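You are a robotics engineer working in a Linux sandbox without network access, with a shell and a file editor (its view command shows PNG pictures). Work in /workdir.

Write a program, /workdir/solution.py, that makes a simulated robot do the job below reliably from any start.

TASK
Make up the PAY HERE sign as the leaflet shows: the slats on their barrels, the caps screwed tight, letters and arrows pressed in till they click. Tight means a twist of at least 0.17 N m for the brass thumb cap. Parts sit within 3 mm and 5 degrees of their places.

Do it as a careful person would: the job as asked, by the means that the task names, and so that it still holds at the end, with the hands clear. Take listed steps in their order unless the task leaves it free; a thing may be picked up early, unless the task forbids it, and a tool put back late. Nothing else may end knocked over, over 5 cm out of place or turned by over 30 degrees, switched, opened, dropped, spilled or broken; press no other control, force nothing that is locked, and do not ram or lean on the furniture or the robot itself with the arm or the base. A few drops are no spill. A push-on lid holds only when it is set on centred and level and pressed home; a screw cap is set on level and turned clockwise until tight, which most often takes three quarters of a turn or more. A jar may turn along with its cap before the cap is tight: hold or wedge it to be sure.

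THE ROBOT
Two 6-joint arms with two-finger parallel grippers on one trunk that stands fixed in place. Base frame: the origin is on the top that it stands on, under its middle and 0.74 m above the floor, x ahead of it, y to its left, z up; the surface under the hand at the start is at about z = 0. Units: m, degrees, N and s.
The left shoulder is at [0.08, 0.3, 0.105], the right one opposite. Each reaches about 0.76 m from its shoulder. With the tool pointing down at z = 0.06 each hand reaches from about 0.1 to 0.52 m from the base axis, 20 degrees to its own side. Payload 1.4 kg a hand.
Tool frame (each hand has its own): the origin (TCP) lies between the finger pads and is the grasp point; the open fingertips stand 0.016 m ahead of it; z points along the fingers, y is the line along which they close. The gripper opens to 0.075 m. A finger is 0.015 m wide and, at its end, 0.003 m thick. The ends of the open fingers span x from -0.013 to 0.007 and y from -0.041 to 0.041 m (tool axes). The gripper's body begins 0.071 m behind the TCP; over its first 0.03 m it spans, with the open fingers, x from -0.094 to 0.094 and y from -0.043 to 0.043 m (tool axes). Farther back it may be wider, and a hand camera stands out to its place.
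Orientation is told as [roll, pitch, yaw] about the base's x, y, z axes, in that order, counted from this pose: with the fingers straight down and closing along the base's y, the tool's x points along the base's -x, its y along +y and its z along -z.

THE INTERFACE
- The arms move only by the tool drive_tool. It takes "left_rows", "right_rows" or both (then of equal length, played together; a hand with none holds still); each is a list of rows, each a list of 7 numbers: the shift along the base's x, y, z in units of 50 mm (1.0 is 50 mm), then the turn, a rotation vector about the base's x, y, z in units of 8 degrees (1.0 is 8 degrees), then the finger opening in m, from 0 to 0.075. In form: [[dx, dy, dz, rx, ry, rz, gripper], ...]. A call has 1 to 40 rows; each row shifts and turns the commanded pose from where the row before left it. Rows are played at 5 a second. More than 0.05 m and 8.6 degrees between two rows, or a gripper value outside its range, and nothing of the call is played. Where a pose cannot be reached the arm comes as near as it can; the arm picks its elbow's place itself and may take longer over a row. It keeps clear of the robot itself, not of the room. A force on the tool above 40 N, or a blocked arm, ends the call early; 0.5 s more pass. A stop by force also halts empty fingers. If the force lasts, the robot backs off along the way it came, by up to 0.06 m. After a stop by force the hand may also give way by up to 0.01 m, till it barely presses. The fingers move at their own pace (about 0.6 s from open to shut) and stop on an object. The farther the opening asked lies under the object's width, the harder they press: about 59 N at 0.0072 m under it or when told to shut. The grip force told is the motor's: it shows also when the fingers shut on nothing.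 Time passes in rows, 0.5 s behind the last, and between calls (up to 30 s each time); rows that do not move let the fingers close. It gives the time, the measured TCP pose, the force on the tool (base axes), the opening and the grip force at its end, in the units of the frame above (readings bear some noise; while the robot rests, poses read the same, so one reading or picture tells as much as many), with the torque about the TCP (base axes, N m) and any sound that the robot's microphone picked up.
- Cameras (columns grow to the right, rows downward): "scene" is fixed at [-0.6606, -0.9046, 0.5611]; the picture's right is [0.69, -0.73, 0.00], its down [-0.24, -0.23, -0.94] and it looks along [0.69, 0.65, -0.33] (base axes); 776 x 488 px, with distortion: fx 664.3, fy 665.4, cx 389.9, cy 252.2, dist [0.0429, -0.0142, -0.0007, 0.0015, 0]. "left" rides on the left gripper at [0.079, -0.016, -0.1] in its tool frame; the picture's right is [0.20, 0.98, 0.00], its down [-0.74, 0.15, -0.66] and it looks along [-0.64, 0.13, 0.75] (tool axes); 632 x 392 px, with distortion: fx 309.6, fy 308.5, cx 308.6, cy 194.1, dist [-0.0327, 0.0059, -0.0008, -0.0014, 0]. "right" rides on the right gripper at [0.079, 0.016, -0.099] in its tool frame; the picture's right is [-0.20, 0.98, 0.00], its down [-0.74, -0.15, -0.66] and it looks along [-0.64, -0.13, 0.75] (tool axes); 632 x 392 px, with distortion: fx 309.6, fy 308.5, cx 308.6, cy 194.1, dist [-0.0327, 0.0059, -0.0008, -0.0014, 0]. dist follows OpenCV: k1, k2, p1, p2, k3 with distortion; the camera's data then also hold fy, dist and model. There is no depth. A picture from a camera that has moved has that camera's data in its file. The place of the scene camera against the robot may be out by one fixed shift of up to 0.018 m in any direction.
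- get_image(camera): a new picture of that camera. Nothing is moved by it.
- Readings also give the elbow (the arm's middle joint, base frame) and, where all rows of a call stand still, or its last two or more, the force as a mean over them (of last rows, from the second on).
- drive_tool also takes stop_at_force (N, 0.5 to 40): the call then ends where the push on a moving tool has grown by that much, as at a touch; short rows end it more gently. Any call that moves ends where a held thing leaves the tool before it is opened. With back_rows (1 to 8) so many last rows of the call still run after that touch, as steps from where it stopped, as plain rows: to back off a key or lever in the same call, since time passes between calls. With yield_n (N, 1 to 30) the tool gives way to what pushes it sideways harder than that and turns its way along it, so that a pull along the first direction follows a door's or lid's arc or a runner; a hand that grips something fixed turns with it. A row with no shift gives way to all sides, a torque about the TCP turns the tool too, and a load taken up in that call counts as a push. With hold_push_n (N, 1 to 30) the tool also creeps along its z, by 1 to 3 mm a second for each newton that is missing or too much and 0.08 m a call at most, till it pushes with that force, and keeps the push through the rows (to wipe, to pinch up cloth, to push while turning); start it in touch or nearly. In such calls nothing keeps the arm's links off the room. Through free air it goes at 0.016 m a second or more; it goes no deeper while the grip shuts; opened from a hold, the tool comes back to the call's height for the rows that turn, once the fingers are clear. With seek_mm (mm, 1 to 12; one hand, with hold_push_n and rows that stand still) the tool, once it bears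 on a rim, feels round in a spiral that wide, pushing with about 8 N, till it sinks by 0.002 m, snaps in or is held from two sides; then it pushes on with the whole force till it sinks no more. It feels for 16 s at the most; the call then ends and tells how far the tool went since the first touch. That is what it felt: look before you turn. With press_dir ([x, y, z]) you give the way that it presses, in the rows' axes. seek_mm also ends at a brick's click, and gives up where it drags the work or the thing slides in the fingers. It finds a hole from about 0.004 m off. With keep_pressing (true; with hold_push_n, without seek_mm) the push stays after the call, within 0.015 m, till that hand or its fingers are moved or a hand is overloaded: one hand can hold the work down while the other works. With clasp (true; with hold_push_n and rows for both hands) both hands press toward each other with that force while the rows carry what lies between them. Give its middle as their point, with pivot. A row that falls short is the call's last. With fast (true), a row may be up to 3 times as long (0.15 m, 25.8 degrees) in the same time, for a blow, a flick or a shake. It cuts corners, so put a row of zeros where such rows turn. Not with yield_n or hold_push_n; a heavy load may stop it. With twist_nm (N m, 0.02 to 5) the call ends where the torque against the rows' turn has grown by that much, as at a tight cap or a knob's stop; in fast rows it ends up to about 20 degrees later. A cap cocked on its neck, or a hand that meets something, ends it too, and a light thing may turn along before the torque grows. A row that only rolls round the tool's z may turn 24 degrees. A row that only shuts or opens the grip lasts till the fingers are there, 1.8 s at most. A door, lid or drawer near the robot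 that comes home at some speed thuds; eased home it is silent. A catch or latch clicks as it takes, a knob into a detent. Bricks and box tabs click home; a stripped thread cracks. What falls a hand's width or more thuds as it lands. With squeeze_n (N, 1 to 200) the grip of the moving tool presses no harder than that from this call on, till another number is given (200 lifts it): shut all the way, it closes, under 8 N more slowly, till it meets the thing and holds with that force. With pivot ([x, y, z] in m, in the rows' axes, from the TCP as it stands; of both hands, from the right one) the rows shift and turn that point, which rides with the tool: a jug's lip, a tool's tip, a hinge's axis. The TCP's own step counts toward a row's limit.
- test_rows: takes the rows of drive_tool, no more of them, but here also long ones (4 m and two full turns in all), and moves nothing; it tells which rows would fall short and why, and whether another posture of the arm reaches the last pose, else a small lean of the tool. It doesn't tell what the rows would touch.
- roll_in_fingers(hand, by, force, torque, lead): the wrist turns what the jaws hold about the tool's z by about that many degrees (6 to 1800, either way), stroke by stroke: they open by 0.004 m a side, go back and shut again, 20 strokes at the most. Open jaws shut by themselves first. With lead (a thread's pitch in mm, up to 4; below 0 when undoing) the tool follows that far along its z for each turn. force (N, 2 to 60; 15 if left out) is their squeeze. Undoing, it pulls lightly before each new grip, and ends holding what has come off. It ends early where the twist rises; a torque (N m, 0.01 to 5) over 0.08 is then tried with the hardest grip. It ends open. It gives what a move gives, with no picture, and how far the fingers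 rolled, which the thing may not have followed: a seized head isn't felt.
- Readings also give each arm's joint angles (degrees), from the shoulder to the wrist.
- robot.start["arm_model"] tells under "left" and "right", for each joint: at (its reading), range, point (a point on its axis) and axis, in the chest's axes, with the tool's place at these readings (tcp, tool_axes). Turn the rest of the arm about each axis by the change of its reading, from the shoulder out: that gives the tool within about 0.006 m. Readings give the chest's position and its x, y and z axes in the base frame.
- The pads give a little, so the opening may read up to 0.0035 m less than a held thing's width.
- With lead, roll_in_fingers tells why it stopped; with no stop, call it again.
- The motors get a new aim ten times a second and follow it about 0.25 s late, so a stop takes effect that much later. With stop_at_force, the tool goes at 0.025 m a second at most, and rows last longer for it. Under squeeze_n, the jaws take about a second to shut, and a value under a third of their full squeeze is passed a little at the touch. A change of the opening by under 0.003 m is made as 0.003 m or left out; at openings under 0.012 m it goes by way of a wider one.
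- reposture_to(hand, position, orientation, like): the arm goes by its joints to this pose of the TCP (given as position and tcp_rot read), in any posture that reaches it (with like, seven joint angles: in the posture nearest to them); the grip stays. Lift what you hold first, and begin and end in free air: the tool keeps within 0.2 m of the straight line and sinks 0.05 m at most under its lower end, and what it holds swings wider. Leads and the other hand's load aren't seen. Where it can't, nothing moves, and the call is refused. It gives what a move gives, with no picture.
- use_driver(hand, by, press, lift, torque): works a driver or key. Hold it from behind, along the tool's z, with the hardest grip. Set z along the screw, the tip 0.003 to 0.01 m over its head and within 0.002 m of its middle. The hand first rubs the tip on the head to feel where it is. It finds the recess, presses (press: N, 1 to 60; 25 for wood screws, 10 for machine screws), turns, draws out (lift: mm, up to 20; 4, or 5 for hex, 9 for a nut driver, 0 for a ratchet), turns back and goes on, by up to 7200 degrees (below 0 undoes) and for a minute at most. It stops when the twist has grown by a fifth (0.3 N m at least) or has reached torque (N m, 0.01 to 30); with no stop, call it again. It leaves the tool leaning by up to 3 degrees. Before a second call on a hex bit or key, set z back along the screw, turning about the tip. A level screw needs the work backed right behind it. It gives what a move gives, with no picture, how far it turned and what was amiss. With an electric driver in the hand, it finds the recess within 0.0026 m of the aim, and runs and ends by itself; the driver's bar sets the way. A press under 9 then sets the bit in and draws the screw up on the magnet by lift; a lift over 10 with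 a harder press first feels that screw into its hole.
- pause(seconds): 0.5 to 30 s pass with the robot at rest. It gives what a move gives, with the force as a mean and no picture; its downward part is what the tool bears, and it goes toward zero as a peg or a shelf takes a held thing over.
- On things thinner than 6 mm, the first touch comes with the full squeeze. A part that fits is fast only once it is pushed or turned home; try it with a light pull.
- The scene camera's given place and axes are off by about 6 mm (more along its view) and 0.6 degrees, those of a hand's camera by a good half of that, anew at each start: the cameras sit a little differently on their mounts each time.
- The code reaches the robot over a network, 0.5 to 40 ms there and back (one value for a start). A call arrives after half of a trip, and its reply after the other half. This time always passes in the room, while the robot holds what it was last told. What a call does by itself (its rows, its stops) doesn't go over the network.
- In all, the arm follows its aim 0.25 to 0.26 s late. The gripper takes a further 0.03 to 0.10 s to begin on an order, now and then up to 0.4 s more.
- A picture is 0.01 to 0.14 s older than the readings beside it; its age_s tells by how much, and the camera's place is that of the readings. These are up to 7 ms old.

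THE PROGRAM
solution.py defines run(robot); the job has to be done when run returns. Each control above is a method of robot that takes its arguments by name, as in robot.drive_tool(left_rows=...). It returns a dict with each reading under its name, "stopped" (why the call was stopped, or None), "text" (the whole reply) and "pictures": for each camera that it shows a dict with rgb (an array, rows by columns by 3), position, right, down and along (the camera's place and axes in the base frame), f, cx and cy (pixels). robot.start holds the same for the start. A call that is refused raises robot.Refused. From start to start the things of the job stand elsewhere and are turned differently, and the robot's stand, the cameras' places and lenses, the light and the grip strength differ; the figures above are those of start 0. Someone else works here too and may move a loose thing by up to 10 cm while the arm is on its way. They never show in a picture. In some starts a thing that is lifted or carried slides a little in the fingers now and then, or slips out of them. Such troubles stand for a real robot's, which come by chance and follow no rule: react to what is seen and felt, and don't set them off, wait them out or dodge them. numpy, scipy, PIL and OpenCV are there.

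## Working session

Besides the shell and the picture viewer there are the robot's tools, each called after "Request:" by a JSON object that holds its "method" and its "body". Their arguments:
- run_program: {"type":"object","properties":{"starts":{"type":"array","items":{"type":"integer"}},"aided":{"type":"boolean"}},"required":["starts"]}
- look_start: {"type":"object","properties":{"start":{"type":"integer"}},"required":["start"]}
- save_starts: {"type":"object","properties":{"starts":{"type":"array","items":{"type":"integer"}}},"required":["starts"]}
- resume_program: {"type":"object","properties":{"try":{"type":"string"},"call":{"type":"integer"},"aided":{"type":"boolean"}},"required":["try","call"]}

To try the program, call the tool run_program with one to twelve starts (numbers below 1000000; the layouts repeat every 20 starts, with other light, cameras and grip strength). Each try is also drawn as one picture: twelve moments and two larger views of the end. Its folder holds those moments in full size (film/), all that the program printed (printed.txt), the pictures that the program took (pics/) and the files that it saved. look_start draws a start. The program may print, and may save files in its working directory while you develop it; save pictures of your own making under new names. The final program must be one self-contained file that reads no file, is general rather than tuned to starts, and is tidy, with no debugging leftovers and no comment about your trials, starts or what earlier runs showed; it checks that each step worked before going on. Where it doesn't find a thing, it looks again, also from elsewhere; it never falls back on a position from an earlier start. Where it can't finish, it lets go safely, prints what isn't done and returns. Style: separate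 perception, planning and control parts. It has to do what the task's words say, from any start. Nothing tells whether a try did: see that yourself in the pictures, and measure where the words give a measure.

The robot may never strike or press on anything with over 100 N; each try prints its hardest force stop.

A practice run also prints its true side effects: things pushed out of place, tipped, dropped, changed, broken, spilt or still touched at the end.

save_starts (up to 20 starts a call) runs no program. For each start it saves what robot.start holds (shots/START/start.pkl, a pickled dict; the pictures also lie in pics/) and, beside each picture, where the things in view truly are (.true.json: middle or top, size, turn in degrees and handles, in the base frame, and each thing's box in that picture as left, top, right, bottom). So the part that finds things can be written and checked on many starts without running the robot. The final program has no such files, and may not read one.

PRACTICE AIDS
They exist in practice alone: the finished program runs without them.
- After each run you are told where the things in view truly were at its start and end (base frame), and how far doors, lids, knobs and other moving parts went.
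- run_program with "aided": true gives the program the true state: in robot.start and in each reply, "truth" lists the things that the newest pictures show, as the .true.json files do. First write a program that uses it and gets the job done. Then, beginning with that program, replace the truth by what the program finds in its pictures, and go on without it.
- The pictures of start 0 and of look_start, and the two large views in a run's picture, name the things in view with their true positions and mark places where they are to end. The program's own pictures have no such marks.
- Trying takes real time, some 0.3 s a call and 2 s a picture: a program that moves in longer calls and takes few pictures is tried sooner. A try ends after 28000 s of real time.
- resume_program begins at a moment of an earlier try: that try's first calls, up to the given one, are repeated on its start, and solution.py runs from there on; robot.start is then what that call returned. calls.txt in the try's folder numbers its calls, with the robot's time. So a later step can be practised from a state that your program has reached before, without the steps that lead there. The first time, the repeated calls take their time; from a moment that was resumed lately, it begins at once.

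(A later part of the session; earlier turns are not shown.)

```bash
cd /workdir; cat src/20_parts.py; cat src/50_finding.py
```

```text
# =====================================================================
# The parts and the plan of the sign (the leaflet)
#
# Every part has its origin in the middle of its top face, with x to the
# right and y to the top of the finished sign.
# =====================================================================

PLATE_SIZE = (0.330, 0.170, 0.018)
SLAT_SIZE = (0.300, 0.056, 0.012)
STUD_X, STUD_Y, STUD_LENGTH, STUD_RADIUS = 0.136, 0.038, 0.040, 0.0038
BARREL_RADIUS, BARREL_HEIGHT, BORE_RADIUS = 0.010, 0.020, 0.0044
CAP_RADIUS, CAP_HEIGHT = 0.0125, 0.0145
LETTER_BODY, PEG_LENGTH, PEG_RADIUS, PEG_HOLE_RADIUS, END_HOLE_RADIUS = 0.012, 0.008, 0.002, 0.0023, 0.0043
PEGBOARD_HEIGHT, BOX_HEIGHT, LEAFLET_WIDTH, LEAFLET_LEAN = 0.012, 0.07, 0.42, 15 * DEG
LETTER_PITCH, LETTER_ROUNDING, PLATE_ROUNDING = 0.048, 0.0005, 0.002
SLAT_TOP = BARREL_HEIGHT + SLAT_SIZE[2]   # above the plate
ROWS = {"oak": ("arrow", "P", "A", "Y", "arrow"), "walnut": ("H", "E", "R", "E")}
ROW_Y = {"oak": STUD_Y, "walnut": -STUD_Y}
STUDS = [(x, y) for y in (STUD_Y, -STUD_Y) for x in (-STUD_X, STUD_X)]

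# Outlines in mm, anticlockwise round the material; then the two pegs.
OUTLINES = {
    "arrow": [[(0, -22), (17.1, -1.4), (6.2, -1.4), (6.2, 22), (-6.2, 22), (-6.2, -1.4), (-17.1, -1.4)]],
    "P": [[(-16, -22), (-5.6, -22), (-5.6, -5.3), (2, -5.3), (7.3, -4.4), (11.9, -1.6), (15, 3), (16, 8.4),
           (15, 13.7), (11.9, 18.3), (7.3, 21.1), (2, 22), (-16, 22)],
          [(-5.6, 3.7), (-5.6, 13), (2, 13), (5.3, 11.7), (6.6, 8.4), (5.3, 5), (2, 3.7)]],
    "A": [[(-19.2, -22), (-8.4, -22), (-6, -13.3), (6, -13.3), (8.4, -22), (19.2, -22), (5.8, 22), (-5.8, 22)],
          [(-3.5, -5.3), (0, 6.1), (3.5, -5.3)]],
    "Y": [[(-5.15, -22), (5.15, -22), (5.15, -3.1), (18.55, 22), (7.4, 22), (0, 8.9), (-7.4, 22), (-18.55, 22),
           (-5.15, -3.1)]],
    "H": [[(-16.3, -22), (-5.9, -22), (-5.9, -4.5), (5.9, -4.5), (5.9, -22), (16.3, -22), (16.3, 22), (5.9, 22),
           (5.9, 4.5), (-5.9, 4.5), (-5.9, 22), (-16.3, 22)]],
    "E": [[(-14.4, -22), (14.4, -22), (14.4, -13), (-4, -13), (-4, -4.5), (11.4, -4.5), (11.4, 4.5), (-4, 4.5),
           (-4, 13), (14.4, 13), (14.4, 22), (-14.4, 22)]],
    "R": [[(-16.8, -22), (-6.4, -22), (-6.4, -5), (-2.6, -5), (5.4, -22), (16.8, -22), (7.7, -3.3), (11.6, -0.8),
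           (14.4, 3.3), (15.4, 8.5), (14.4, 13.7), (11.3, 18.3), (6.7, 21.1), (1.4, 22), (-16.8, 22)],
          [(-6.4, 4), (-6.4, 13), (1.4, 13), (4.7, 11.7), (6, 8.5), (4.7, 5.3), (1.4, 4)]],
}
PEGS = {
    "arrow": [(0, 15), (0, -10)], "P": [(1.1, 17.5), (-10.9, -16)], "A": [(0, 14), (12, -16)],
    "Y": [(9.6, 16), (0, -16)], "H": [(-11, 15), (11, -15)], "E": [(6.8, 17.5), (-9.2, -16)],
    "R": [(-11.5, 16), (8.7, -16.4)],
}
OUTLINES = {kind: [np.array(ring) * MM for ring in rings] for kind, rings in OUTLINES.items()}
PEGS = {kind: np.array(pegs) * MM for kind, pegs in PEGS.items()}
LETTERS = tuple(OUTLINES)
BRASS = ("barrel", "cap")
SLATS = tuple(ROWS)
LEANING = ("A", "Y")   # these two always tip over their pegs on a bare top
HEIGHT = {"plate": PLATE_SIZE[2], "barrel": BARREL_HEIGHT, "cap": CAP_HEIGHT,
          **dict.fromkeys(SLATS, SLAT_SIZE[2]), **dict.fromkeys(LETTERS, LETTER_BODY + PEG_LENGTH)}
LEAD_IN = {"barrel": STUD_LENGTH, "cap": STUD_LENGTH - SLAT_TOP, **dict.fromkeys(SLATS, STUD_LENGTH - BARREL_HEIGHT),
           **dict.fromkeys(LETTERS, PEG_LENGTH)}   # from the first touch to the seat
THREAD_PITCH, THREAD_LENGTH = 0.00125, 0.005


def letter_x(slat, index):
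    return (index - (len(ROWS[slat]) - 1) / 2) * LETTER_PITCH


def peg_holes(slat):
    return np.vstack([PEGS[kind] + (letter_x(slat, i), 0) for i, kind in enumerate(ROWS[slat])])


def footprint(kind):
    if kind in LETTERS:
        return OUTLINES[kind][0]
    if kind in BRASS:
        return circle(BARREL_RADIUS if kind == "barrel" else CAP_RADIUS, 16)
    return rectangle(*(PLATE_SIZE if kind == "plate" else SLAT_SIZE)[:2])


def corners(kind):
    """Points whose hull holds the part's body."""
    depth = LETTER_BODY if kind in LETTERS else HEIGHT[kind]
    return np.vstack([at_height(footprint(kind), 0), at_height(footprint(kind), -depth)])


@functools.lru_cache(maxsize=None)
def middle_of(kind):
    """The centre of mass."""
    outer, *holes = (cv2.moments(np.float32(ring / MM)) for ring in OUTLINES.get(kind, [footprint(kind)]))
    area, x, y = (outer[m] - sum(hole[m] for hole in holes) for m in ("m00", "m10", "m01"))
    return np.array([x / area * MM, y / area * MM, corners(kind)[:, 2].mean()])


def extremes(kind):
    """Points whose hull holds the whole part."""
    return np.vstack([corners(kind)]
                     + [at_height(circle(PEG_RADIUS, 8, peg), -HEIGHT[kind]) for peg in PEGS.get(kind, ())])


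def laid(kind, down):
    """The pose in which a part touches a top at the height 0 with this direction of its own downward."""
    axis = np.cross(down, (0, 0, -1)) + (0, 1e-9, 0)
    R = turn(axis / norm(axis) * np.arctan2(norm(axis), -down[2]))
    return pose(R, (*-R[:2] @ middle_of(kind), -np.min(extremes(kind) @ R[2])))


def steadiness(kind, T):
    """By what angle a part that is laid in the pose T can be tipped before it falls over."""
    points = apply(T, extremes(kind))
    support = cv2.convexHull(np.float32(points[points[:, 2] < 0.0002, :2] / MM))
    return np.arctan2(cv2.pointPolygonTest(support, (0, 0), True) * MM, apply(T, middle_of(kind))[2])


@functools.lru_cache(maxsize=None)
def stances(kind):
    """The poses in which a part can rest on a level top, from the most upright one on."""
    if kind not in LETTERS:
        return [laid(kind, down) for down in ((0, 0, -1), (1, 0, 0), (0, 0, 1))[:{"barrel": 2, "cap": 3}.get(kind, 1)]]
    faces, poses = ConvexHull(extremes(kind)).equations[:, :3], []
    for T in (laid(kind, down) for down in faces[np.argsort(faces[:, 2])]):
        steady = steadiness(kind, T) > (0 if tilt_of(T) < 45 * DEG else 5 * DEG)
        if steady and all(T[2, :3] @ S[2, :3] < 0.995 for S in poses):
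            poses.append(T)
    return poses


def downward(azimuth, tilt):
    """The direction of a part's own that points down when it is tilted by so much toward this side."""
    return rz(azimuth) @ ry(-tilt) @ (0, 0, -1)


def tipping_point(kind, azimuth):
    """How far a part can be tilted toward this side and still fall back upright."""
    points, tilts = extremes(kind) - middle_of(kind), np.arange(91) * DEG
    down = downward(azimuth, tilts)
    for _ in range(150):   # it rolls about its lowest point, a degree at a time
        lever = np.cross(np.cross(down, points[np.argmax(down @ points.T, axis=1)]), down)
        down -= DEG * lever / np.maximum(norm(lever), 1e-9)[:, None]
        down /= norm(down)[:, None]
    return tilts[np.argmax(down[:, 2] > -np.cos(45 * DEG))]


def flipped(kind, T):
    """The pose in which a symmetrical part fills the same space, but with its face and its underside swapped."""
    return T @ pose((rx if kind == "E" else ry)(np.pi), (0, 0, corners(kind)[:, 2].min()))


def likest(kind, T, other):
    """Of the poses in which a part is just as in the pose T, the one that is nearest to the other pose."""
    if kind == "barrel" and T[:3, 2] @ other[:3, 2] < -0.5:
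        T = flipped(kind, T)
    spin = yaw_of(inv(T) @ other)
    return T @ pose(rz(spin if kind in BRASS else np.pi * (kind == "H" and abs(spin) > np.pi / 2)))


def overturn(T):
    """0 for a part that is upright or leans, 1 for one on its side and 2 for one that is upside down."""
    return round(tilt_of(T) / (90 * DEG))


def levelled(kind, T):
    """The pose T of a toppled part, tipped about its middle into the stance that it is near to, if any."""
    spin = rz(np.arctan2(-T[2, 1], -T[2, 0]) if kind in BRASS else 0)
    up = max((T[:3, :3] @ spin @ S[2, :3] for S in stances(kind)), key=lambda up: up[2])
    if not overturn(T) or up[2] < np.cos(12 * DEG):
        return T
    middle = apply(T, middle_of(kind))
    return pose(turn(np.cross(up, (0, 0, 1))), middle) @ moved(T, -middle)


# =====================================================================
# Perception: finding things without knowing where they are
# =====================================================================

def disc(diameter):
    size = int(diameter) // 2 * 2 + 1
    return cv2.getStructuringElement(cv2.MORPH_ELLIPSE, (size, size))


@dataclass
class Grid:
    """A level raster; rows run along x and columns along y."""
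    corner: np.ndarray
    shape: tuple
    pace: float

    def points(self, z):
        cells = np.moveaxis(np.indices(self.shape), 0, -1) * self.pace + self.corner
        return np.dstack([cells, np.full(self.shape, z)])

    def cells(self, points):
        return np.round((np.asarray(points)[..., :2] - self.corner) / self.pace).astype(int)

    def value(self, image, points):
        cells = np.clip(self.cells(points), 0, np.array(self.shape) - 1)
        return image[cells[..., 0], cells[..., 1]]

    def hull(self, points, margin=0.0):
        """The mask of the cells under the points' hull."""
        mask = np.zeros(self.shape, np.uint8)
        outline = cv2.convexHull(self.cells(points)[:, ::-1].astype(np.int32))
        cv2.fillConvexPoly(mask, outline, 1)
        cv2.polylines(mask, [outline], True, 1, int(2 * margin / self.pace) + 1)
        return mask > 0


BENCH = Grid(np.array([-0.15, -0.9]), (240, 450), 0.004)
FINE = Grid(BENCH.corner, (480, 900), 0.002)


def steep(view, points):
    """Which points the camera looks down on, from not too far."""
    sight = view.camera[:3, 3] - points
    return (sight[..., 2] > 0.5 * norm(sight)) & (norm(sight) < 0.55)


def from_above(view, image, grid, z, cover):
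    """The image laid out on the grid at the height z, and where it is known."""
    points = grid.points(z)
    inside = apply(inv(view.camera), points)
    return view.sample(image, view.project(inside)), view.shows(cover, inside) & steep(view, points)


def table_colour(views):
    """The commonest pale colour ahead of the robot."""
    ahead = Grid(np.array([0.1, -0.5]), (40, 100), 0.01)
    colours = np.vstack([colour[known] for colour, known in (
        from_above(view, view.rgb, ahead, 0, view.cover(grow=6)) for view in views)]).astype(np.float32) + 1
    pale = colours[colours.max(axis=1) < 1.45 * colours.min(axis=1)]
    return np.median(pale[pale[:, 1] > 0.7 * np.percentile(pale[:, 1], 75)], axis=0)


def dark_spots(view, cover, z):
    """Where on a top at the height z there are small black discs."""
    red = view.colours(0.7)[..., 0]
    around = cv2.morphologyEx(red, cv2.MORPH_OPEN, disc(3))
    around = cv2.morphologyEx(around, cv2.MORPH_CLOSE, disc(np.clip(4.5 / (view.camera[2, 3] - z), 11, 41)))
    dark = ((red < 0.62 * around) & (around > 0.35)).astype(np.uint8)
    _, _, stats, centres = cv2.connectedComponentsWithStats(dark)
    width, height, area = stats[1:, 2:].T
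    good = (area >= 4) & (area > 0.5 * width * height) & (width < 2.5 * height) & (height < 2.5 * width)
    if not good.any():
        return np.zeros((0, 2))
    points = view.ground(centres[1:][good], z)
    return points[steep(view, points) & view.shows(cover, apply(inv(view.camera), points)), :2]


def slat_guesses(slat, spots, count=3):
    """Poses that lay the slat's holes on the most spots, each as x, y, yaw and scale."""
    holes = np.vstack([peg_holes(slat), [(-STUD_X, 0), (STUD_X, 0)]]) @ (1, 1j)
    spots = spots[:90] @ (1, 1j)
    a, b = np.triu_indices(len(holes), 1)
    i, j = np.nonzero(np.abs(np.abs(spots[:, None] - spots) - 0.11) < 0.06)
    factor = (spots[j] - spots[i])[:, None] / (holes[b] - holes[a])
    pair, model = np.nonzero(np.abs(np.abs(factor) - 1) < 0.08)
    factor = factor[pair, model]
    origin = spots[i[pair]] - factor * holes[a[model]]
    if not len(origin):
        return []
    laid = origin[:, None] + factor[:, None] * holes
    miss, nearest = cKDTree(np.c_[spots.real, spots.imag]).query(np.dstack([laid.real, laid.imag]),
                                                                 distance_upper_bound=0.003)
    merit = np.clip(1 - (miss / 0.004) ** 2, 0, 1).sum(axis=1)
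    guesses = []
    while len(guesses) < count and merit.max() > 4.2:
        best = np.argmax(merit)
        met = np.isfinite(miss[best])
        turned, middle = np.polyfit(holes[met], spots[nearest[best, met]], 1)
        guesses.append((middle.real, middle.imag, np.angle(turned), abs(turned)))
        merit[(np.abs(origin - middle) < 0.01) & (np.abs(factor - turned) < 0.2)] = merit[best] = 0
    return guesses


def find_slat(view, slat, heights):
    """The slat's fit in this picture, found by the pattern of its holes at about one of these heights."""
    eye, cover = view.camera[:3, 3], view.cover()
    for z in heights:
        for x, y, yaw, scale in slat_guesses(slat, dark_spots(view, cover, z)):
            T = flat(*(eye + (np.array([x, y, z]) - eye) / scale), yaw)
            fit = fit_edges(view, functools.partial(model_edges, slat), inv(view.camera) @ T,
                            spread(5, 10, 4, 3), cover, (4, 3, 2, 1.5, 1.5))
            if fit and fit.found > 0.7 and fit.shown > 0.3:
                return fit
    return None


def plate_guess(views):
    """The rough pose of the biggest green patch; its far side is the top, unless the marks show on the near one."""
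    votes = np.zeros(BENCH.shape)
    for view in views:
        colour, known = from_above(view, view.colours(1.5), BENCH, PLATE_SIZE[2], view.cover())
        green = (colour[..., 1] > 1.25 * colour[..., 0]) & (colour[..., 1] > 0.2)
        votes += known * np.where(green, 1, -0.6)
    patch = cv2.morphologyEx((votes > 0).astype(np.uint8), cv2.MORPH_OPEN, np.ones((2, 2), np.uint8))
    count, labels, stats, _ = cv2.connectedComponentsWithStats(cv2.morphologyEx(patch, cv2.MORPH_CLOSE, disc(5)))
    if count < 2:
        return None
    points = BENCH.points(0)[labels == 1 + np.argmax(stats[1:, cv2.CC_STAT_AREA])][:, :2]
    middle, size, angle = cv2.minAreaRect(points.astype(np.float32))
    if abs(max(size) - PLATE_SIZE[0]) > 0.04 or abs(min(size) - PLATE_SIZE[1]) > 0.04:
        return None
    yaw = (angle * DEG + (np.pi / 2 if size[0] < size[1] else 0)) % np.pi
    near, far = (flat(*middle, PLATE_SIZE[2], yaw - turned) for turned in (0, np.pi))
    marks = [sum(best_match(view, lambda eye: PLATE_MARKS, inv(view.camera) @ poses, view.cover())[1] ** 3
                 for view in views) for poses in (jiggled(near, 0.008, 0.001), jiggled(far, 0.008, 0.001))]
    return near if marks[0] > 1.5 * marks[1] else far


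def slid_match(view, edges, T, cover, reach=0.115, pace=0.0012):
    """Slides a flat model about from the pose T; the best score of its edges in the picture, and the pose with it."""
    span, half = int(reach / pace), np.abs(edges.points[:, :2]).max(axis=0) + reach + 2 * pace
    grid = Grid(-half, tuple((2 * half / pace).astype(int) + 1), pace)
    score, levels = np.zeros((2 * span + 1, 2 * span + 1), np.float32), np.round(edges.points[:, 2] / 0.004)
    for layer in (edges[levels == level] for level in np.unique(levels)):
        points = apply(T, grid.points(layer.points[:, 2].mean()))
        inside = apply(inv(view.camera), points)
        known = view.shows(cover, inside) & steep(view, points)
        slopes = np.gradient(view.sample(view.colours(0.8), view.project(inside)), axis=(0, 1))
        for (i, j), outward, mix in zip(grid.cells(layer.points), np.float32(layer.outward), np.float32(layer.mix)):
            window = np.s_[i - span:i + span + 1, j - span:j + span + 1]
            if known[window].any():
                slope = slopes[0][window] * outward[0] + slopes[1][window] * outward[1]
                change = slope @ mix if mix.any() else 0.3 * np.abs(slope) @ np.ones(3, np.float32)
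                score += known[window] * (np.clip(np.tanh(25 * change), -0.3, 1) - 0.25)
    return float(score.max()), T @ flat(*(np.array(np.unravel_index(np.argmax(score), score.shape)) - span) * pace, 0)


def leaflet_pose(grey):
    """Where the leaflet stands, told by its foot: a long dark line between the table and the paler paper."""
    along = np.linspace(-0.5, 0.5, 40) * (LEAFLET_WIDTH - 0.02)
    ends = [(x, side * (LEAFLET_WIDTH / 2 + inward), -np.sign(inward) / 12) for x in (0.012, 0.02, 0.028)
            for side in (-1, 1) for inward in (-0.02, -0.012, 0.016, 0.024)]
    line = [(x, y, weight / 40) for y in along for x, weight in ((-0.016, 0.6), (-0.004, -2), (0.012, 1.4))]
    pattern = np.array(line + ends)
    middles = Grid(np.array([0.35, -0.4]), (90, 200), BENCH.pace).points(0)[..., :2].reshape(-1, 2)
    best = (0.15, None)
    for yaw in np.arange(-12, 12.1, 1) * DEG:
        score = BENCH.value(grey, middles[:, None] + pattern[:, :2] @ rz(yaw)[:2, :2].T) @ pattern[:, 2]
        if score.max() > best[0]:
            best = (score.max(), flat(*middles[np.argmax(score)], 0, yaw))
    return best[1]


def leaflet_edges(eye):
    """The leaflet's two sides: of its flat foot if seen from outside, else of its leaning sheet."""
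    sides = []
    for side in (-1, 1):
        corner = np.array([0, side * LEAFLET_WIDTH / 2, 0])
        way = (1, 0, 0) if (eye - corner)[1] * side > 0 else (np.sin(LEAFLET_LEAN), 0, np.cos(LEAFLET_LEAN))
        sides.append(line_edges(corner, corner + 0.1 * np.array(way), (0, side, 0), 0.004, LIGHT_FALLS))
    return Edges.join(sides)


def centred_leaflet(views, T):
    """The leaflet's pose, shifted along its foot till its sides meet the pictures'."""
    shifts = np.arange(-0.02, 0.0201, 0.001)
    scores = np.zeros(len(shifts))
    for view in views:
        cover = view.cover()
        for k, shift in enumerate(shifts):
            X = inv(view.camera) @ T @ flat(0, shift, 0)
            edges = leaflet_edges(inv(X)[:3, 3])
            seen = view.shows(cover, apply(X, edges.points))
            scores[k] += np.sum(seen * np.tanh(view.change(*view.trace(edges, X), edges.mix) / 5))
    return T @ flat(0, shifts[np.argmax(np.convolve(scores, np.ones(3), "same"))], 0)


def fixed_heights(views, flat_things):
    """The height map of what stands on the bench and is no part: boxes, leaflet, letter holder and the robot's feet."""
    total, seen, brown = np.zeros(BENCH.shape), np.zeros(BENCH.shape), np.ones(BENCH.shape, bool)
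    for view in views:
        colour, known = from_above(view, view.colours(1.0), BENCH, 0, view.cover(grow=6))
        total, seen = total + known * colour[..., 1], seen + known
        brown &= ~known | (colour[..., 0] > 1.3 * colour[..., 2])
    taken = np.any([BENCH.hull(points, 0.016) for points in flat_things], axis=0)
    brown = cv2.morphologyEx((brown & (seen > 0) & ~taken).astype(np.uint8), cv2.MORPH_CLOSE, disc(3))
    count, labels = cv2.connectedComponents(cv2.morphologyEx(brown, cv2.MORPH_OPEN, np.ones((2, 2), np.uint8)))
    spots = np.vstack([dark_spots(view, view.cover(), PEGBOARD_HEIGHT) for view in views])
    holes = np.bincount(BENCH.value(labels, spots), minlength=count)
    cells = BENCH.points(0)
    heights = np.zeros(BENCH.shape)
    for label in range(1, count):
        patch = cells[labels == label][:, :2].astype(np.float32)
        area = len(patch) * BENCH.pace ** 2
        if holes[label] > 12 and 0.02 < area < 0.05:
            heights[BENCH.hull(cv2.boxPoints(cv2.minAreaRect(patch)))] = PEGBOARD_HEIGHT
        elif area > 0.003:
            heights[BENCH.hull(patch) if area < 0.07 else labels == label] = BOX_HEIGHT
    grey = np.where((seen > 0) & ~taken & (heights == 0), total / np.maximum(seen, 1), 1.0)
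    leaflet = leaflet_pose(np.clip(grey, 0.55, 1.4))
    cells = FINE.points(0)
    heights = BENCH.value(heights, cells).astype(np.float32)
    if leaflet is not None:
        behind, aside, _ = np.moveaxis(apply(inv(centred_leaflet(views, leaflet)), cells), -1, 0)
        under = (behind > -0.004) & (np.abs(aside) < LEAFLET_WIDTH / 2 + 0.001)
        heights[under] = np.minimum(0.02 + behind[under] / np.tan(LEAFLET_LEAN), 0.35)
    for hand in HANDS:
        offset = cells - BASE[hand]
        heights[(np.abs(offset[..., 0]) < 0.04) & (np.abs(offset[..., 1]) < 0.105)] = 0.004
        heights[norm(offset[..., :2]) < 0.045] = 0.16
    heights[norm(cells[..., :2]) < 0.056] = 0.04
    heights[(cells[..., 0] < 0) & (np.abs(cells[..., 1]) < 0.03)] = 0.06
    return heights


def part_tint(colour, kind):
    """How much each pixel has the colour of this kind of part."""
    red, green, blue = np.moveaxis(colour, -1, 0) + 0.03
    if kind in BRASS:
        return (np.minimum(red, green) - blue) / (green + blue)
    return (red - green) / (red + green) if kind == "arrow" else blue / 2


def part_seeds(view, mask):
    """Points where the picture has a small white, red or brass patch within the mask, each with the kinds it may be."""
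    colour = view.colours(1.0)
    per_metre = view.focal[0] / max(view.camera[2, 3] - 0.02, 0.1)
    white = tuple(kind for kind in LETTERS if kind != "arrow")
    seeds = []
    for kinds, width, least_area, least_tint, contrast in (
            (white, 0.022, 0.8, 0.5, 0.085), (("arrow",), 0.045, 0.6, 0.19, 0.1), (BRASS, 0.042, 0.6, 0.17, 0.11)):
        tint = part_tint(colour, kinds[0])
        size = int(width * per_metre)
        patches = cv2.morphologyEx(tint, cv2.MORPH_TOPHAT, np.ones((size, size), np.uint8)) > contrast
        patches &= mask & (tint > least_tint)
        patches = cv2.morphologyEx(patches.astype(np.uint8), cv2.MORPH_OPEN, disc(0.0035 * per_metre))
        _, _, stats, centres = cv2.connectedComponentsWithStats(patches)
        centres = centres[1:][stats[1:, cv2.CC_STAT_AREA] > least_area * 1e-4 * per_metre ** 2]
        points = view.ground(centres, 0.016) if len(centres) else []
        seeds += [(point, kinds) for point in points if steep(view, point)]
    return seeds


STENCIL, STENCIL_YAWS = Grid(np.full(2, -0.030), (41, 41), 0.0015), np.arange(0, 360, 7.5) * DEG


@functools.lru_cache(maxsize=None)
def stencils(kind):
    """For each yaw, +1 inside the letter and -1 in a band around it."""
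    fine = Grid(STENCIL.corner - 0.0005, (123, 123), 0.0005)
    result = []
    for yaw in STENCIL_YAWS:
        rings = [fine.cells(ring @ rz(yaw)[:2, :2].T)[:, ::-1].astype(np.int32) for ring in OUTLINES[kind]]
        shape = cv2.fillPoly(np.zeros(fine.shape, np.uint8), rings, 1)
        signed = 2.0 * shape - cv2.dilate(shape, disc(17))
        result.append(cv2.resize(signed, STENCIL.shape, interpolation=cv2.INTER_AREA).ravel())
    return np.array(result, np.float32)


def letter_guesses(view, point, kinds, z, count=3):
    """The kinds, places and yaws whose stencils agree best with the picture round this point."""
    patch = Grid(point[:2] + STENCIL.corner - 10 * STENCIL.pace, (61, 61), STENCIL.pace)
    tint = view.sample(part_tint(view.colours(0.8), kinds[0]), view.pixels(patch.points(z)))
    windows = np.lib.stride_tricks.sliding_window_view(tint, STENCIL.shape).reshape(21 * 21, -1).T
    guesses = []
    for kind in kinds:
        signed = stencils(kind)
        weight = np.abs(signed) / np.abs(signed).sum(axis=1, keepdims=True)
        centred = np.sign(signed) - np.sum(weight * np.sign(signed), axis=1, keepdims=True)
        variance = weight @ windows ** 2 - (weight @ windows) ** 2 + 1e-4
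        agreement = (weight * centred) @ windows / np.sqrt(variance * np.sum(weight * centred ** 2, axis=1)[:, None])
        for _ in range(2):
            turned, window = np.unravel_index(np.argmax(agreement), agreement.shape)
            middle = point[:2] + (np.array(divmod(window, 21)) - 10) * STENCIL.pace
            guesses.append((float(agreement.max()), kind, *middle, STENCIL_YAWS[turned]))
            agreement[np.abs(wrap(STENCIL_YAWS - STENCIL_YAWS[turned])) < 40 * DEG] = -1
    guesses.sort(reverse=True)
    return [guess[1:] for guess in guesses[:count] if guess[0] > max(0.5, guesses[0][0] - 0.12)]


def stance_guesses(view, kind, pixel, floor, cover, count=5):
    """The poses, in any stance on a top of this height, whose edges agree best with the picture round this pixel."""
    per_mm = MM * view.focal[0] / norm(view.ground(pixel, floor + 0.015)[0] - view.camera[:3, 3])
    soft, matches = view.softened(1.2 * per_mm), []
    for stance in stances(kind):
        edges_from = functools.partial(toppled_edges, kind, stance[2, :3])
        heights = apply(stance, corners(kind))[:, 2]
        x, y, _ = view.ground(pixel, floor + (heights.mean() + heights.max()) / 2)[0]
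        for yaw in np.arange(0, 360, 12 if kind in LETTERS or overturn(stance) == 1 else 360) * DEG:
            poses = inv(view.camera) @ jiggled(flat(x, y, floor, yaw), 0.016, 0.002) @ stance
            matches.append(best_match(soft, edges_from, poses, cover, 4 / per_mm))
    return [view.camera @ X for X, _ in sorted(matches, key=lambda match: -match[1])[:count]]


def measure(view, kind, guess, cover, shift=0.003, give=1):
    """The pose and fit of a part that lies near the pose guess; give widens what is allowed in height and tilt."""
    on_slat = kind in BRASS and guess[2, 3] > PLATE_SIZE[2] + SLAT_TOP   # brass mirrors the wood
    edges_from = (functools.partial(toppled_edges, kind, guess[2, :3]) if overturn(guess) else
                  functools.partial(outline_edges if on_slat else model_edges, kind))
    level = pose(guess[:3, :3].T, middle_of(kind))
    pace = max(1.3 * norm((guess - view.camera)[:3, 3]) / view.focal[0], shift / 10)
    yaws = np.arange(-6, 7, 3) * DEG if kind in LETTERS or overturn(guess) == 1 else (0,)
    candidates = inv(view.camera) @ jiggled(guess @ level, shift, pace, yaws) @ inv(level)
    start, _ = best_match(view, edges_from, candidates, cover)
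    lever = adjoint(level) * spread(5, 0.6 * give, (2.6 if tilt_of(guess) > 8 * DEG else 0.7) * give ** 0.4, 8)
    fit = fit_edges(view, edges_from, start, lever @ lever.T, cover, (3, 2, 1.5) if give == 1 else (5, 3, 2, 1.5))
    return (view.camera @ fit.X, fit) if fit else (guess, None)


def underside_evidence(view, kind, T, cover):
    """How strongly the picture speaks for or against the pegs or the hole that would show in the pose T."""
    X = inv(view.camera) @ T
    edges = underside_edges(kind, inv(X)[:3, 3])
    edges = edges[view.shows(cover, apply(X, edges.points))]
    if len(edges) < 4:
        return 0.0
    pixels, normals = view.trace(edges, X)
    _, strength = edge_search(view, pixels, normals, edges.mix, 1.5)
    contrast = np.median(strength) / np.median(norm(view.sample(view.colours(2), pixels)))
    return float(np.log(np.clip(contrast / (5.5 if kind in BRASS else 2), 0.4, 4))) * len(edges) / 20


def shows_brass(view, T, cover):
    """Whether the picture has brass round the point T rather than steel; None if it does not tell."""
    points = apply(T, at_height(np.vstack([(0, 0), circle(0.0015, 6), circle(0.003, 10)]), 0))
    inside = apply(inv(view.camera), points)
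    if not np.all(view.shows(cover, inside) & steep(view, points) & (norm(inside) < 0.35)):
        return None
    tints = np.sort(part_tint(view.sample(view.colours(0.6), view.project(inside)), "cap"))
    log('    stud tint', tints[:3] * 100, norm(inside[0]))  #D
    return True if tints[1] > 0.21 else False if tints[1] < 0.05 else None


def quality(fit):
    if fit is None:
        return 0.0
    return fit.found * min(1.0, 0.1 + fit.shown) - 0.3 * max(0.0, fit.scatter - 0.2) - min(0.1, 0.002 * fit.strain)


PAD_MIDDLE = pose(None, (0, 0, 0.011))


def in_fingers(view, kind, last, anchor, firm=True):
    """How a held part sits in the tool's axes, and whether it has slid from the pose anchor; None if it is not seen."""
    edges_from, cover, camera = functools.partial(outline_edges, kind), view.cover(grow=2), inv(view.mount)

    def fit_from(start, prior, sigma):
        lever = adjoint(inv(prior) @ PAD_MIDDLE) * np.r_[sigma[:3] * MM, sigma[3:] * DEG]
        return fit_edges(view, edges_from, camera @ start, lever @ lever.T, cover, (6, 4, 3, 2, 1.5), camera @ prior)

    def merit(fit):
        return fit.found - 0.003 * fit.strain if fit and fit.found > 0.5 else -1

    loose = np.array([3, 0.4, 3, 0.6, 6, 0.8] if firm else [3, 1.5, 3, 6, 6, 6])
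    tight = np.array([1, 0.4, 0.6, 0.6, 1.5 if kind in SLATS + LEANING else 0.7, 0.8]) if firm else loose
    steady, slid = fit_from(last, anchor, tight), None
    if merit(steady) < 0.88:
        swings = np.linspace(-1, 1, 13) * (9 if kind in SLATS else 24) * DEG
        slides = np.array([pose(ry(swing), (x * MM, 0, z * MM))
                           for x in range(-9, 10) for swing in swings for z in range(-6, 7, 2)])
        candidates = camera @ PAD_MIDDLE @ slides @ inv(PAD_MIDDLE) @ last
        start = inv(camera) @ best_match(view, edges_from, candidates, cover)[0]
        slid = fit_from(start, blend(start, last, 0.3), loose)
    log('    in_fingers', kind, *[f and (round(f.found, 2), round(f.strain)) for f in (steady, slid)], slid and mm(difference(PAD_MIDDLE, view.mount @ slid.X @ inv(last) @ PAD_MIDDLE)))  #D
    if merit(slid) > max(merit(steady) + 0.15, 0.6):
        return view.mount @ slid.X, True
    return (view.mount @ steady.X, False) if merit(steady) > 0.3 else None
```

```bash
cd /workdir; ls -t dev | head -60; cat build.py; for f in dev/tail*.py dev/head*.py; do echo "== $f"; cat $f; done 2>/dev/null | head -220
```

```text
sol.py
t33.py
showp.py
endm.py
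unused.py
wrap.py
t32.py
e1.py
t31.py
t27.py
t30.py
t28.py
t29.py
tail_topple.py
t26b.py
t26.py
t25.py
e4.py
t24.py
t23.py
e3.py
t22.py
t21.py
t20.py
e2.py
drops.py
tail_drop.py
t5.py
slips.py
tail_letters.py
mock.py
t13.py
tk.sh
t11.py
t12.py
rec.py
snap.py
calls.py
ed.py
t10.py
t9.py
tr.py
moves.py
lg.sh
sm.py
tail_rec.py
tail_log.py
util.py
t18.py
t19.py
t6.py
__pycache__
exp4.py
t17.py
t16.py
t15.py
t14.py
exp3.py
showc.py
t8.py
import glob,sys,re
src=''.join(open(f).read() for f in sorted(glob.glob('/workdir/src/[0-9]*.py')))
open('/workdir/dev/sol.py','w').write(src+open('/workdir/dev/tail_rec.py').read()+open('/workdir/dev/tail_log.py').read())
if len(sys.argv)>1 and sys.argv[1]=='final':
    open('/workdir/solution.py','w').write(''.join(l for l in src.splitlines(True) if not l.rstrip().endswith('#D')).rstrip()+'\n')
== dev/tail_drop.py


def kind_of(name):
    for word, kind in (("barrel", "barrel"), ("cap", "cap"), ("arrow", "arrow"), ("oak", "oak"), ("walnut", "walnut")):
        if word in name: return kind
    return name[0].upper() if "shaped" in name else None
def drop(m, rng, part):
    """drops the part at a free place, tells where"""
    w, pl = m.world, m.planner
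    slot = next(s for s in w.slots if s.kind == part.kind)
    ob = Obstacles(w.heights(without=part)); natural = rng.random() < 0.4
    G = [g for g in rough_grasps(part.kind) if g.square]
    cost = np.array([pl.taking_cost(h, part.pose[None], G, ob)[0] - (0 if natural else np.array([abs(g.tilt) for g in G]) / (4 * DEG)) for h in HANDS])
    s, k = np.unravel_index(np.argmin(cost), cost.shape); g = G[k]
    m.use(HANDS[s]); m.pinch(part, slot, g); m.arm.draw_up(LIFT)
    ob = Obstacles(w.heights()); best = (-1, None)
    for _ in range(1500):
        x, y = rng.uniform(0.14, 0.45), rng.uniform(-0.45, 0.45); fl = w.floor(x, y)[0]
        r = max([r for r in (0.02, 0.03, 0.04, 0.05, 0.06) if all(ob.room(at_height(circle(q, 24, (x, y)), fl), ob.NEAR) > -0.002 for q in np.arange(0, r + .001, 0.01))], default=0)
        tilt = rng.uniform(-25, 25) * DEG if natural else -np.sign(g.tilt + 1e-3) * rng.uniform(40, 60) * DEG
        T = pose(rz(rng.uniform(0, 7)) @ ry(-tilt) @ DOWN, (x, y, fl + (0.1 if natural else rng.uniform(0.055, 0.075))))
        if r > best[0] and pl.allows(m.arm.hand, T[None], g.opening, ob, ob.NEAR, 0.01)[0]: best = (r, T)
    m.travel(best[1]); m.hold = None; m.arm.grip(min(0.075, g.width + 0.025)); m.arm.drive([], hold=8)
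    log('DROP', part.kind, 'natural' if natural else 'turned', best[0], mm(best[1])[:3])
    return best[1][:3, 3]
def viewpoint(m, rng, at, height, tilt):
    ob = Obstacles(m.world.heights())
    for _ in range(300):
        T = pose(rz(rng.uniform(0, 7)) @ ry(-tilt * DEG) @ DOWN, at + (0, 0, height))
        if height > 0.1: T = moved(T, np.r_[rng.uniform(-0.08, 0.08, 2), 0])
        if m.planner.allows(m.arm.hand, T[None], 0.045, ob, ob.NEAR, 0.008)[0]: return T
def run(robot):
    robot = begin(robot)
    m = SignMaker(robot); m.survey(); w = m.world
    rng = np.random.default_rng(int(abs(robot.start['left_ft_force'][0]) * 1e3 + robot.start['left_position'][2] * 1e4))
    out = open('views.pkl', 'wb'); last = {}
    get = robot.get_image
    class Spy:
        def __getattr__(s, n):
            def call(**k):
                last['r'] = getattr(robot, n)(**k); return last['r']
            return call
    for a in m.arms.values(): a.robot = Spy()
    brass = [p for p in w.loose if p.kind in BRASS]; letters = [p for p in w.loose if p.kind in LETTERS]
    rng.shuffle(brass); rng.shuffle(letters)
    for part in letters[:6] + sorted(brass, key=lambda p: p.kind != 'cap')[:3] + [p for p in brass if p.kind == 'barrel'][:2]:
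        try:
            at = drop(m, rng, part); ghost = Part(part.kind, flat(*at[:2], w.floor(*at[:2])[0] + 0.045)); w.loose.append(ghost)
            for height, tilt in ((0.16, 0), (0.075, 0), (0.07, 32), (0.07, -32), (0.05, 10)):
                T = viewpoint(m, rng, np.r_[ghost.pose[:2, 3], w.floor(*ghost.pose[:2, 3])[0] + 0.012], height, tilt)
                if T is None: continue
                m.travel(T, 0.045); view = m.look()
                tr = [t for t in last['r'].get('truth') or [] if kind_of(t['name']) == part.kind and norm(np.array(t['centre'][:2]) - ghost.pose[:2, 3]) < 0.09]
                tr = min(tr, key=lambda t: norm(np.array(t['centre'][:2]) - ghost.pose[:2, 3]), default=None)
                if tr: ghost.pose = flat(*tr['centre'][:2], w.floor(*tr['centre'][:2])[0] + 0.04)
                log('  VIEW', height, tilt, tr and (np.round(np.array(tr['centre']) * 1000), tr['yaw'], tr['tilt']))
                _pickle.dump((robot._count, part.kind, id(ghost), tr, view.camera, view.mount, view.white, view.opening, w.floor(*ghost.pose[:2, 3])), out); out.flush()
            ghost.pose = raised(ghost.pose, -0.005)
        except Setback as e:
            log('SETBACK', e)
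            with contextlib.suppress(Setback): m.recover()
    for v in w.last_view.values(): v.rgb = v.rgb[:1]
    _pickle.dump({'fixed': w.fixed, 'poses': w.estimator.poses}, open('world.pkl', 'wb'))
    log('END')
== dev/tail_letters.py


def run(robot):
    robot = begin(robot)
    maker = SignMaker(robot)
    maker.survey()
    w = maker.world
    for slot in w.steps[1]:
        slot.done = True
    for slot in w.steps[0] + w.steps[2]:
        w.slots.remove(slot)
    w.sign = lambda: ["plate"]
    w.stock = lambda: w.loose
    w.slot_under = lambda part: next((s for s in w.slots if s.kind == part.kind and not s.done and w.sits_in(s, part.pose)), None)
    w.missing = lambda: set()
    globals()['TRIPS_PER_STEP'] = 7
    maker.complete(w.steps[3] + w.steps[4])
    log('END')
== dev/tail_log.py

np.set_printoptions(precision=1, suppress=True, linewidth=200)
_LOG = {'file': None, 'robot': None}
def said(r):
    keep=[l for l in r['text'].splitlines() if not l.startswith(('t:','left_','right_','chest','stops so','left joints','right joints','truth'))]
    return ' | '.join(keep)+(' STOP '+str(r['stopped']) if r['stopped'] else '')
def log(*a):
    r = _LOG['robot']
    print(f'c{getattr(r, "_count", 0)} t{getattr(r, "_t", 0):.0f}', *[f'{x:.2f}' if isinstance(x, float) else x for x in a], file=_LOG['file'], flush=True)
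def mm(T):
    if T is None: return None
    v = difference(np.eye(4), T) if np.ndim(T) == 2 else np.asarray(T)
    return np.r_[v[:3] * 1000, v[3:] / DEG]
def log_fit(view, kind, X):
    if _LOG.get('fits'):
        import pickle
        pickle.dump((getattr(_LOG['robot'], '_count', 0), kind, X), _LOG['fits']); _LOG['fits'].flush()
def begin(robot):
    robot = _Recorder(robot); _LOG.update(file=open('log.txt', 'w'), robot=robot, fits=open('fits.pkl', 'wb')); cv2.setNumThreads(1)
    return robot
def checkpoint(worker, name):
    log('STEP', name)
== dev/tail_rec.py

import pickle as _pickle
class _Recorder:
    def __init__(self, robot):
        self._robot, self.start, self.Refused = robot, robot.start, robot.Refused
        self._file = open('rec.pkl', 'wb'); self._count = 0; self._t = 0
        self._save('start', {}, robot.start)
    def _save(self, name, kwargs, reply):
        slim = dict(reply)
        slim['pictures'] = {c: {**{k: v for k, v in p.items() if k != 'rgb'},
                                'png': cv2.imencode('.png', np.ascontiguousarray(p['rgb']), [cv2.IMWRITE_PNG_COMPRESSION, 1])[1]}
                            for c, p in (reply.get('pictures') or {}).items()}
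        _pickle.dump((name, kwargs, slim), self._file); self._file.flush()
    def __getattr__(self, name):
        def call(**kwargs):
            reply = getattr(self._robot, name)(**kwargs)
            self._count += 1; self._t = reply.get('t', getattr(self, '_t', 0))
            self._save(name, kwargs, reply)
            return reply
        return call
== dev/tail_topple.py


def kind_of(name):
    for word, kind in (("barrel", "barrel"), ("cap", "cap"), ("arrow", "arrow"), ("oak", "oak"), ("walnut", "walnut")):
        if word in name: return kind
    return name[0].upper() if "shaped" in name else None
def drop(m, rng, part):
    """drops the part at a free place, tells where"""
    w, pl = m.world, m.planner
    slot = next(s for s in w.slots if s.kind == part.kind)
    ob = Obstacles(w.heights(without=part)); natural = False
    G = [g for g in rough_grasps(part.kind) if g.square]
    cost = np.array([pl.taking_cost(h, part.pose[None], G, ob)[0] - (0 if natural else np.array([abs(g.tilt) for g in G]) / (4 * DEG)) for h in HANDS])
    s, k = np.unravel_index(np.argmin(cost), cost.shape); g = G[k]
    m.use(HANDS[s]); m.pinch(part, slot, g); m.arm.draw_up(LIFT)
    ob = Obstacles(w.heights()); best = (-1, None)
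    for _ in range(1500):
        x, y = rng.uniform(0.14, 0.45), rng.uniform(-0.45, 0.45); fl = w.floor(x, y)[0]
        r = max([r for r in (0.02, 0.03, 0.04, 0.05, 0.06) if all(ob.room(at_height(circle(q, 24, (x, y)), fl), ob.NEAR) > -0.002 for q in np.arange(0, r + .001, 0.01))], default=0)
        tilt = rng.uniform(-25, 25) * DEG if natural else -np.sign(g.tilt + 1e-3) * rng.uniform(40, 60) * DEG
        T = pose(rz(rng.uniform(0, 7)) @ ry(-tilt) @ DOWN, (x, y, fl + (0.1 if natural else rng.uniform(0.055, 0.075))))
        if r > best[0] and pl.allows(m.arm.hand, T[None], g.opening, ob, ob.NEAR, 0.01)[0]: best = (r, T)
    m.travel(best[1]); m.hold = None; m.arm.grip(min(0.075, g.width + 0.025)); m.arm.drive([], hold=8)
    log('DROP', part.kind, 'natural' if natural else 'turned', best[0], mm(best[1])[:3])
    return best[1][:3, 3]
def run(robot):
    robot = begin(robot)
    m = SignMaker(robot); m.survey(); w = m.world
    rng = np.random.default_rng(int(abs(robot.start['left_ft_force'][0]) * 1e3 + robot.start['left_position'][2] * 1e4))
    letters = [p for p in w.loose if p.kind in LETTERS]; rng.shuffle(letters)
    chosen = [p for p in w.loose if p.kind == 'barrel'][:2] + [p for p in w.loose if p.kind == 'cap'][:2] + letters[:2]
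    for part in chosen:
        try:
            at = drop(m, rng, part); w.mislay(part, at)
        except Setback as e:
            log('SETBACK in drop', e)
            with contextlib.suppress(Setback): m.recover()
            continue
        troubled = False; slot = next(s for s in w.slots if s.kind == part.kind)
        for _ in range(7):
            try:
                if troubled: m.recover(); troubled = False
                m.search()
                down = [p for p in w.loose if overturn(p.pose) and p.kind == part.kind]
                log('STATE missing', w.missing(), [(p.kind, round(tilt_of(p.pose) / DEG), round(p.quality, 2)) for p in w.loose if p.kind == part.kind])
                if not down: break
                p = down[0]; c = m.planner.staged_carry(p, slot, Obstacles(w.heights(without=p)))
                if not np.isfinite(c.cost): log('NO PLAN'); break
                log('PLAN', p.kind, mm(p.pose)[:3], 'slot', 0, c.hand, 'cost', c.cost, 'STAGED', 'tilt', c.grasp.tilt / DEG, 'w', c.grasp.width * 1000, 'TURN', tilt_of(p.pose) / DEG, tilt_of(c.grasp.laid) / DEG)
                m.carry_out(p, slot, c)
            except Setback as e:
                log('SETBACK', e); troubled = True
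        if troubled:
            with contextlib.suppress(Setback): m.recover()
        if w.missing(): log('LOST', w.missing()); w.slots.remove(slot); w.doubt[:] = 0
    m.withdraw()
    log('END')
== dev/head*.py
```

```bash
cd /workdir/dev; for f in t31.py t32.py t33.py; do echo "== $f"; cat $f; done; ls ../runs/023_start75 ../runs/022_start77
```

```text
== t31.py
from util import *
import pickle,sol
sol._LOG['file']=open('/dev/null','w')
for a in sys.argv[1:]:
    run,cs=a.split(':'); cs=[int(c) for c in cs.split(',')]
    V=load_views(run)[:24]; w=World(); w.set_out(V)
    class Rb: pass
    for i,(n,k,r) in enumerate(records(run,False)):
        if n=='start':
            rb=Rb(); rb.start=r; arms={h:Arm(rb,h,w.estimator) for h in HANDS}
        elif 'left_position' in r:
            for h in HANDS:
                if h+'_rows' in k:
                    arms[h].note(r)
                    if i in cs:
                        a=arms[h]; G=gripper_points(h,round(a.opening,3)); P=apply(a.pose,G)
                        D=cv2.distanceTransform((w.fixed<0.05).astype(np.uint8),cv2.DIST_L2,5)*2
                        d=FINE.value(D,P); over=d==0; hh=P[:,2]-FINE.value(w.fixed,P)
                        o=np.argsort(np.where(over,hh,9))[:3]; low=np.argsort(np.where(P[:,2]<0.075,d,999))[:2]
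                        print(run[-2:],i,'tcp',a.pose[:3,3]*1000,'w',a.opening,'\n   over:',[(np.round(G[j]*1000).tolist(),np.round(P[j]*1000).tolist()) for j in o],'\n   beside:',[(np.round(G[j]*1000).tolist(),np.round(P[j]*1000).tolist(),round(float(d[j]))) for j in low])
        if n=='get_image' and (run[-2:],i) in (('43',635),('43',843)):
            p=r['pictures']['left']; p['rgb']=cv2.imdecode(p['png'],1); a=arms['left']; v=View('left',p,a.opening,a.lag); w.estimator.admit(v)
            for b,t in {635:[((17,338),(0,215)),((361,168),(361,97))],843:[((994-632,162),(1006-632,62))]}[i]:
                B=v.ground(np.array([(631,391)],float)-b,0)[0]
                zs=np.arange(0.03,0.12,0.001); d=[norm(v.ground(np.array([(631,391)],float)-t,z)[0][:2]-B[:2]) for z in zs]
                print('  corner',B*1000,'top',zs[np.argmin(d)]*1000,min(d)*1000)
    cells=FINE.points(0)[(w.fixed>0.069)&(w.fixed<0.071)&(FINE.points(0)[...,0]>0.4)]
    for s in (1,-1): c=cells[np.sign(cells[:,1]-np.mean(cells[:,1]))==s]; print('  box x from',c[:,0].min(),'y',c[:,1].min(),c[:,1].max())
== t32.py
"""best way to take each small part in each layout"""
from util import *
import pickle,sol,time
sol._LOG['file']=open('/dev/null','w')
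for n in eval(sys.argv[1]):
    w=pickle.load(open(f'../tmp/w{n}.pkl','rb')); pl=Planner(w); line=''; t0=time.time()
    extra={9:None}
    for k,step in enumerate(w.steps):
        for slot in step:
            if slot.kind in SLATS: w.estimator.poses[slot.kind]=w.place_of(slot)
        if k!=1:
          for part in list(w.loose):
            slots=[s for s in step if s.kind==part.kind]
            if not slots: continue
            ob=Obstacles(w.heights(without=part)); c=min((pl.direct_carry(part,s,ob) for s in slots),key=lambda c:c.cost)
            if c.cost>9: c=min(c,pl.staged_carry(part,slots[0],ob),key=lambda c:c.cost)
            if c.grasp is None: line+=f' | {part.kind} NONE'; continue
            T=part.pose@c.grasp.offset; P=apply(T,gripper_points(c.hand,c.grasp.opening)); cr=ob.crowding(P)
            br=body_room(c.hand,w.estimator.joints(c.hand,T),c.grasp.opening)
            if cr>2.8 or c.cost>17 or br<0.003: line+=f' | {part.kind} {np.round(part.pose[:2,3]*1000)} cost {c.cost:.0f} crowd {cr:.1f} body {br*1000:.0f} w {c.grasp.width*1000:.0f}/{c.grasp.opening*1000:.0f} tilt {c.grasp.tilt/DEG:.0f} lean {np.arcsin(T[2,1])/DEG:.0f}'+' final'*c.final
        for slot in step:
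            slot.done=k<3
            if slot.kind in BRASS: w.loose=[p for p in w.loose if p.kind!=slot.kind]
    print(n,f'{time.time()-t0:.0f}s',line,flush=True)
== t33.py
from util import *
def settle(kind,u):
    P=extremes(kind)-middle_of(kind); u=np.array(u,float)
    for k in range(400):
        p=P[np.argmax(P@u)]; g=p-(p@u)*u
        u=u-g/max(norm(g),1e-9)*(1.0 if k<300 else 0.2)*DEG; u/=norm(u)
    return u
for kind in LETTERS+BRASS:
    print(kind,'upright tilt %.0f'%(tilt_of(stances(kind)[0])/DEG))
    for S in stances(kind)[1:]:
        d=-S[2,:3]; az=np.arctan2(d[1],d[0])
        if overturn(S)!=1: print('    other tilt %.0f az %.0f steady %.0f'%(tilt_of(S)/DEG,az/DEG,steadiness(kind,S)/DEG)); continue
        crit=next((t for t in range(0,90) if settle(kind,rz(az)@ry(-t*DEG)@(0,0,-1))[2]>-0.7),None)
        G=turning_grasps(kind,S,False)
        best={}
        for g in G: best.setdefault(round(tilt_of(g.laid)/DEG),round(g.cost,1))
        print('  edge az %4.0f tilt %.0f steady %2.0f  critical %s'%(az/DEG,tilt_of(S)/DEG,steadiness(kind,S)/DEG,crit),"%.0f"%(tipping_point(kind,az)/DEG),{k:float(v) for k,v in best.items()})
../runs/022_start77:
calls.txt
film
film.png
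pics
printed.txt
solution.py

../runs/023_start75:
calls.txt
film
film.png
fits.pkl
log.txt
pics
printed.txt
rec.pkl
solution.py
```

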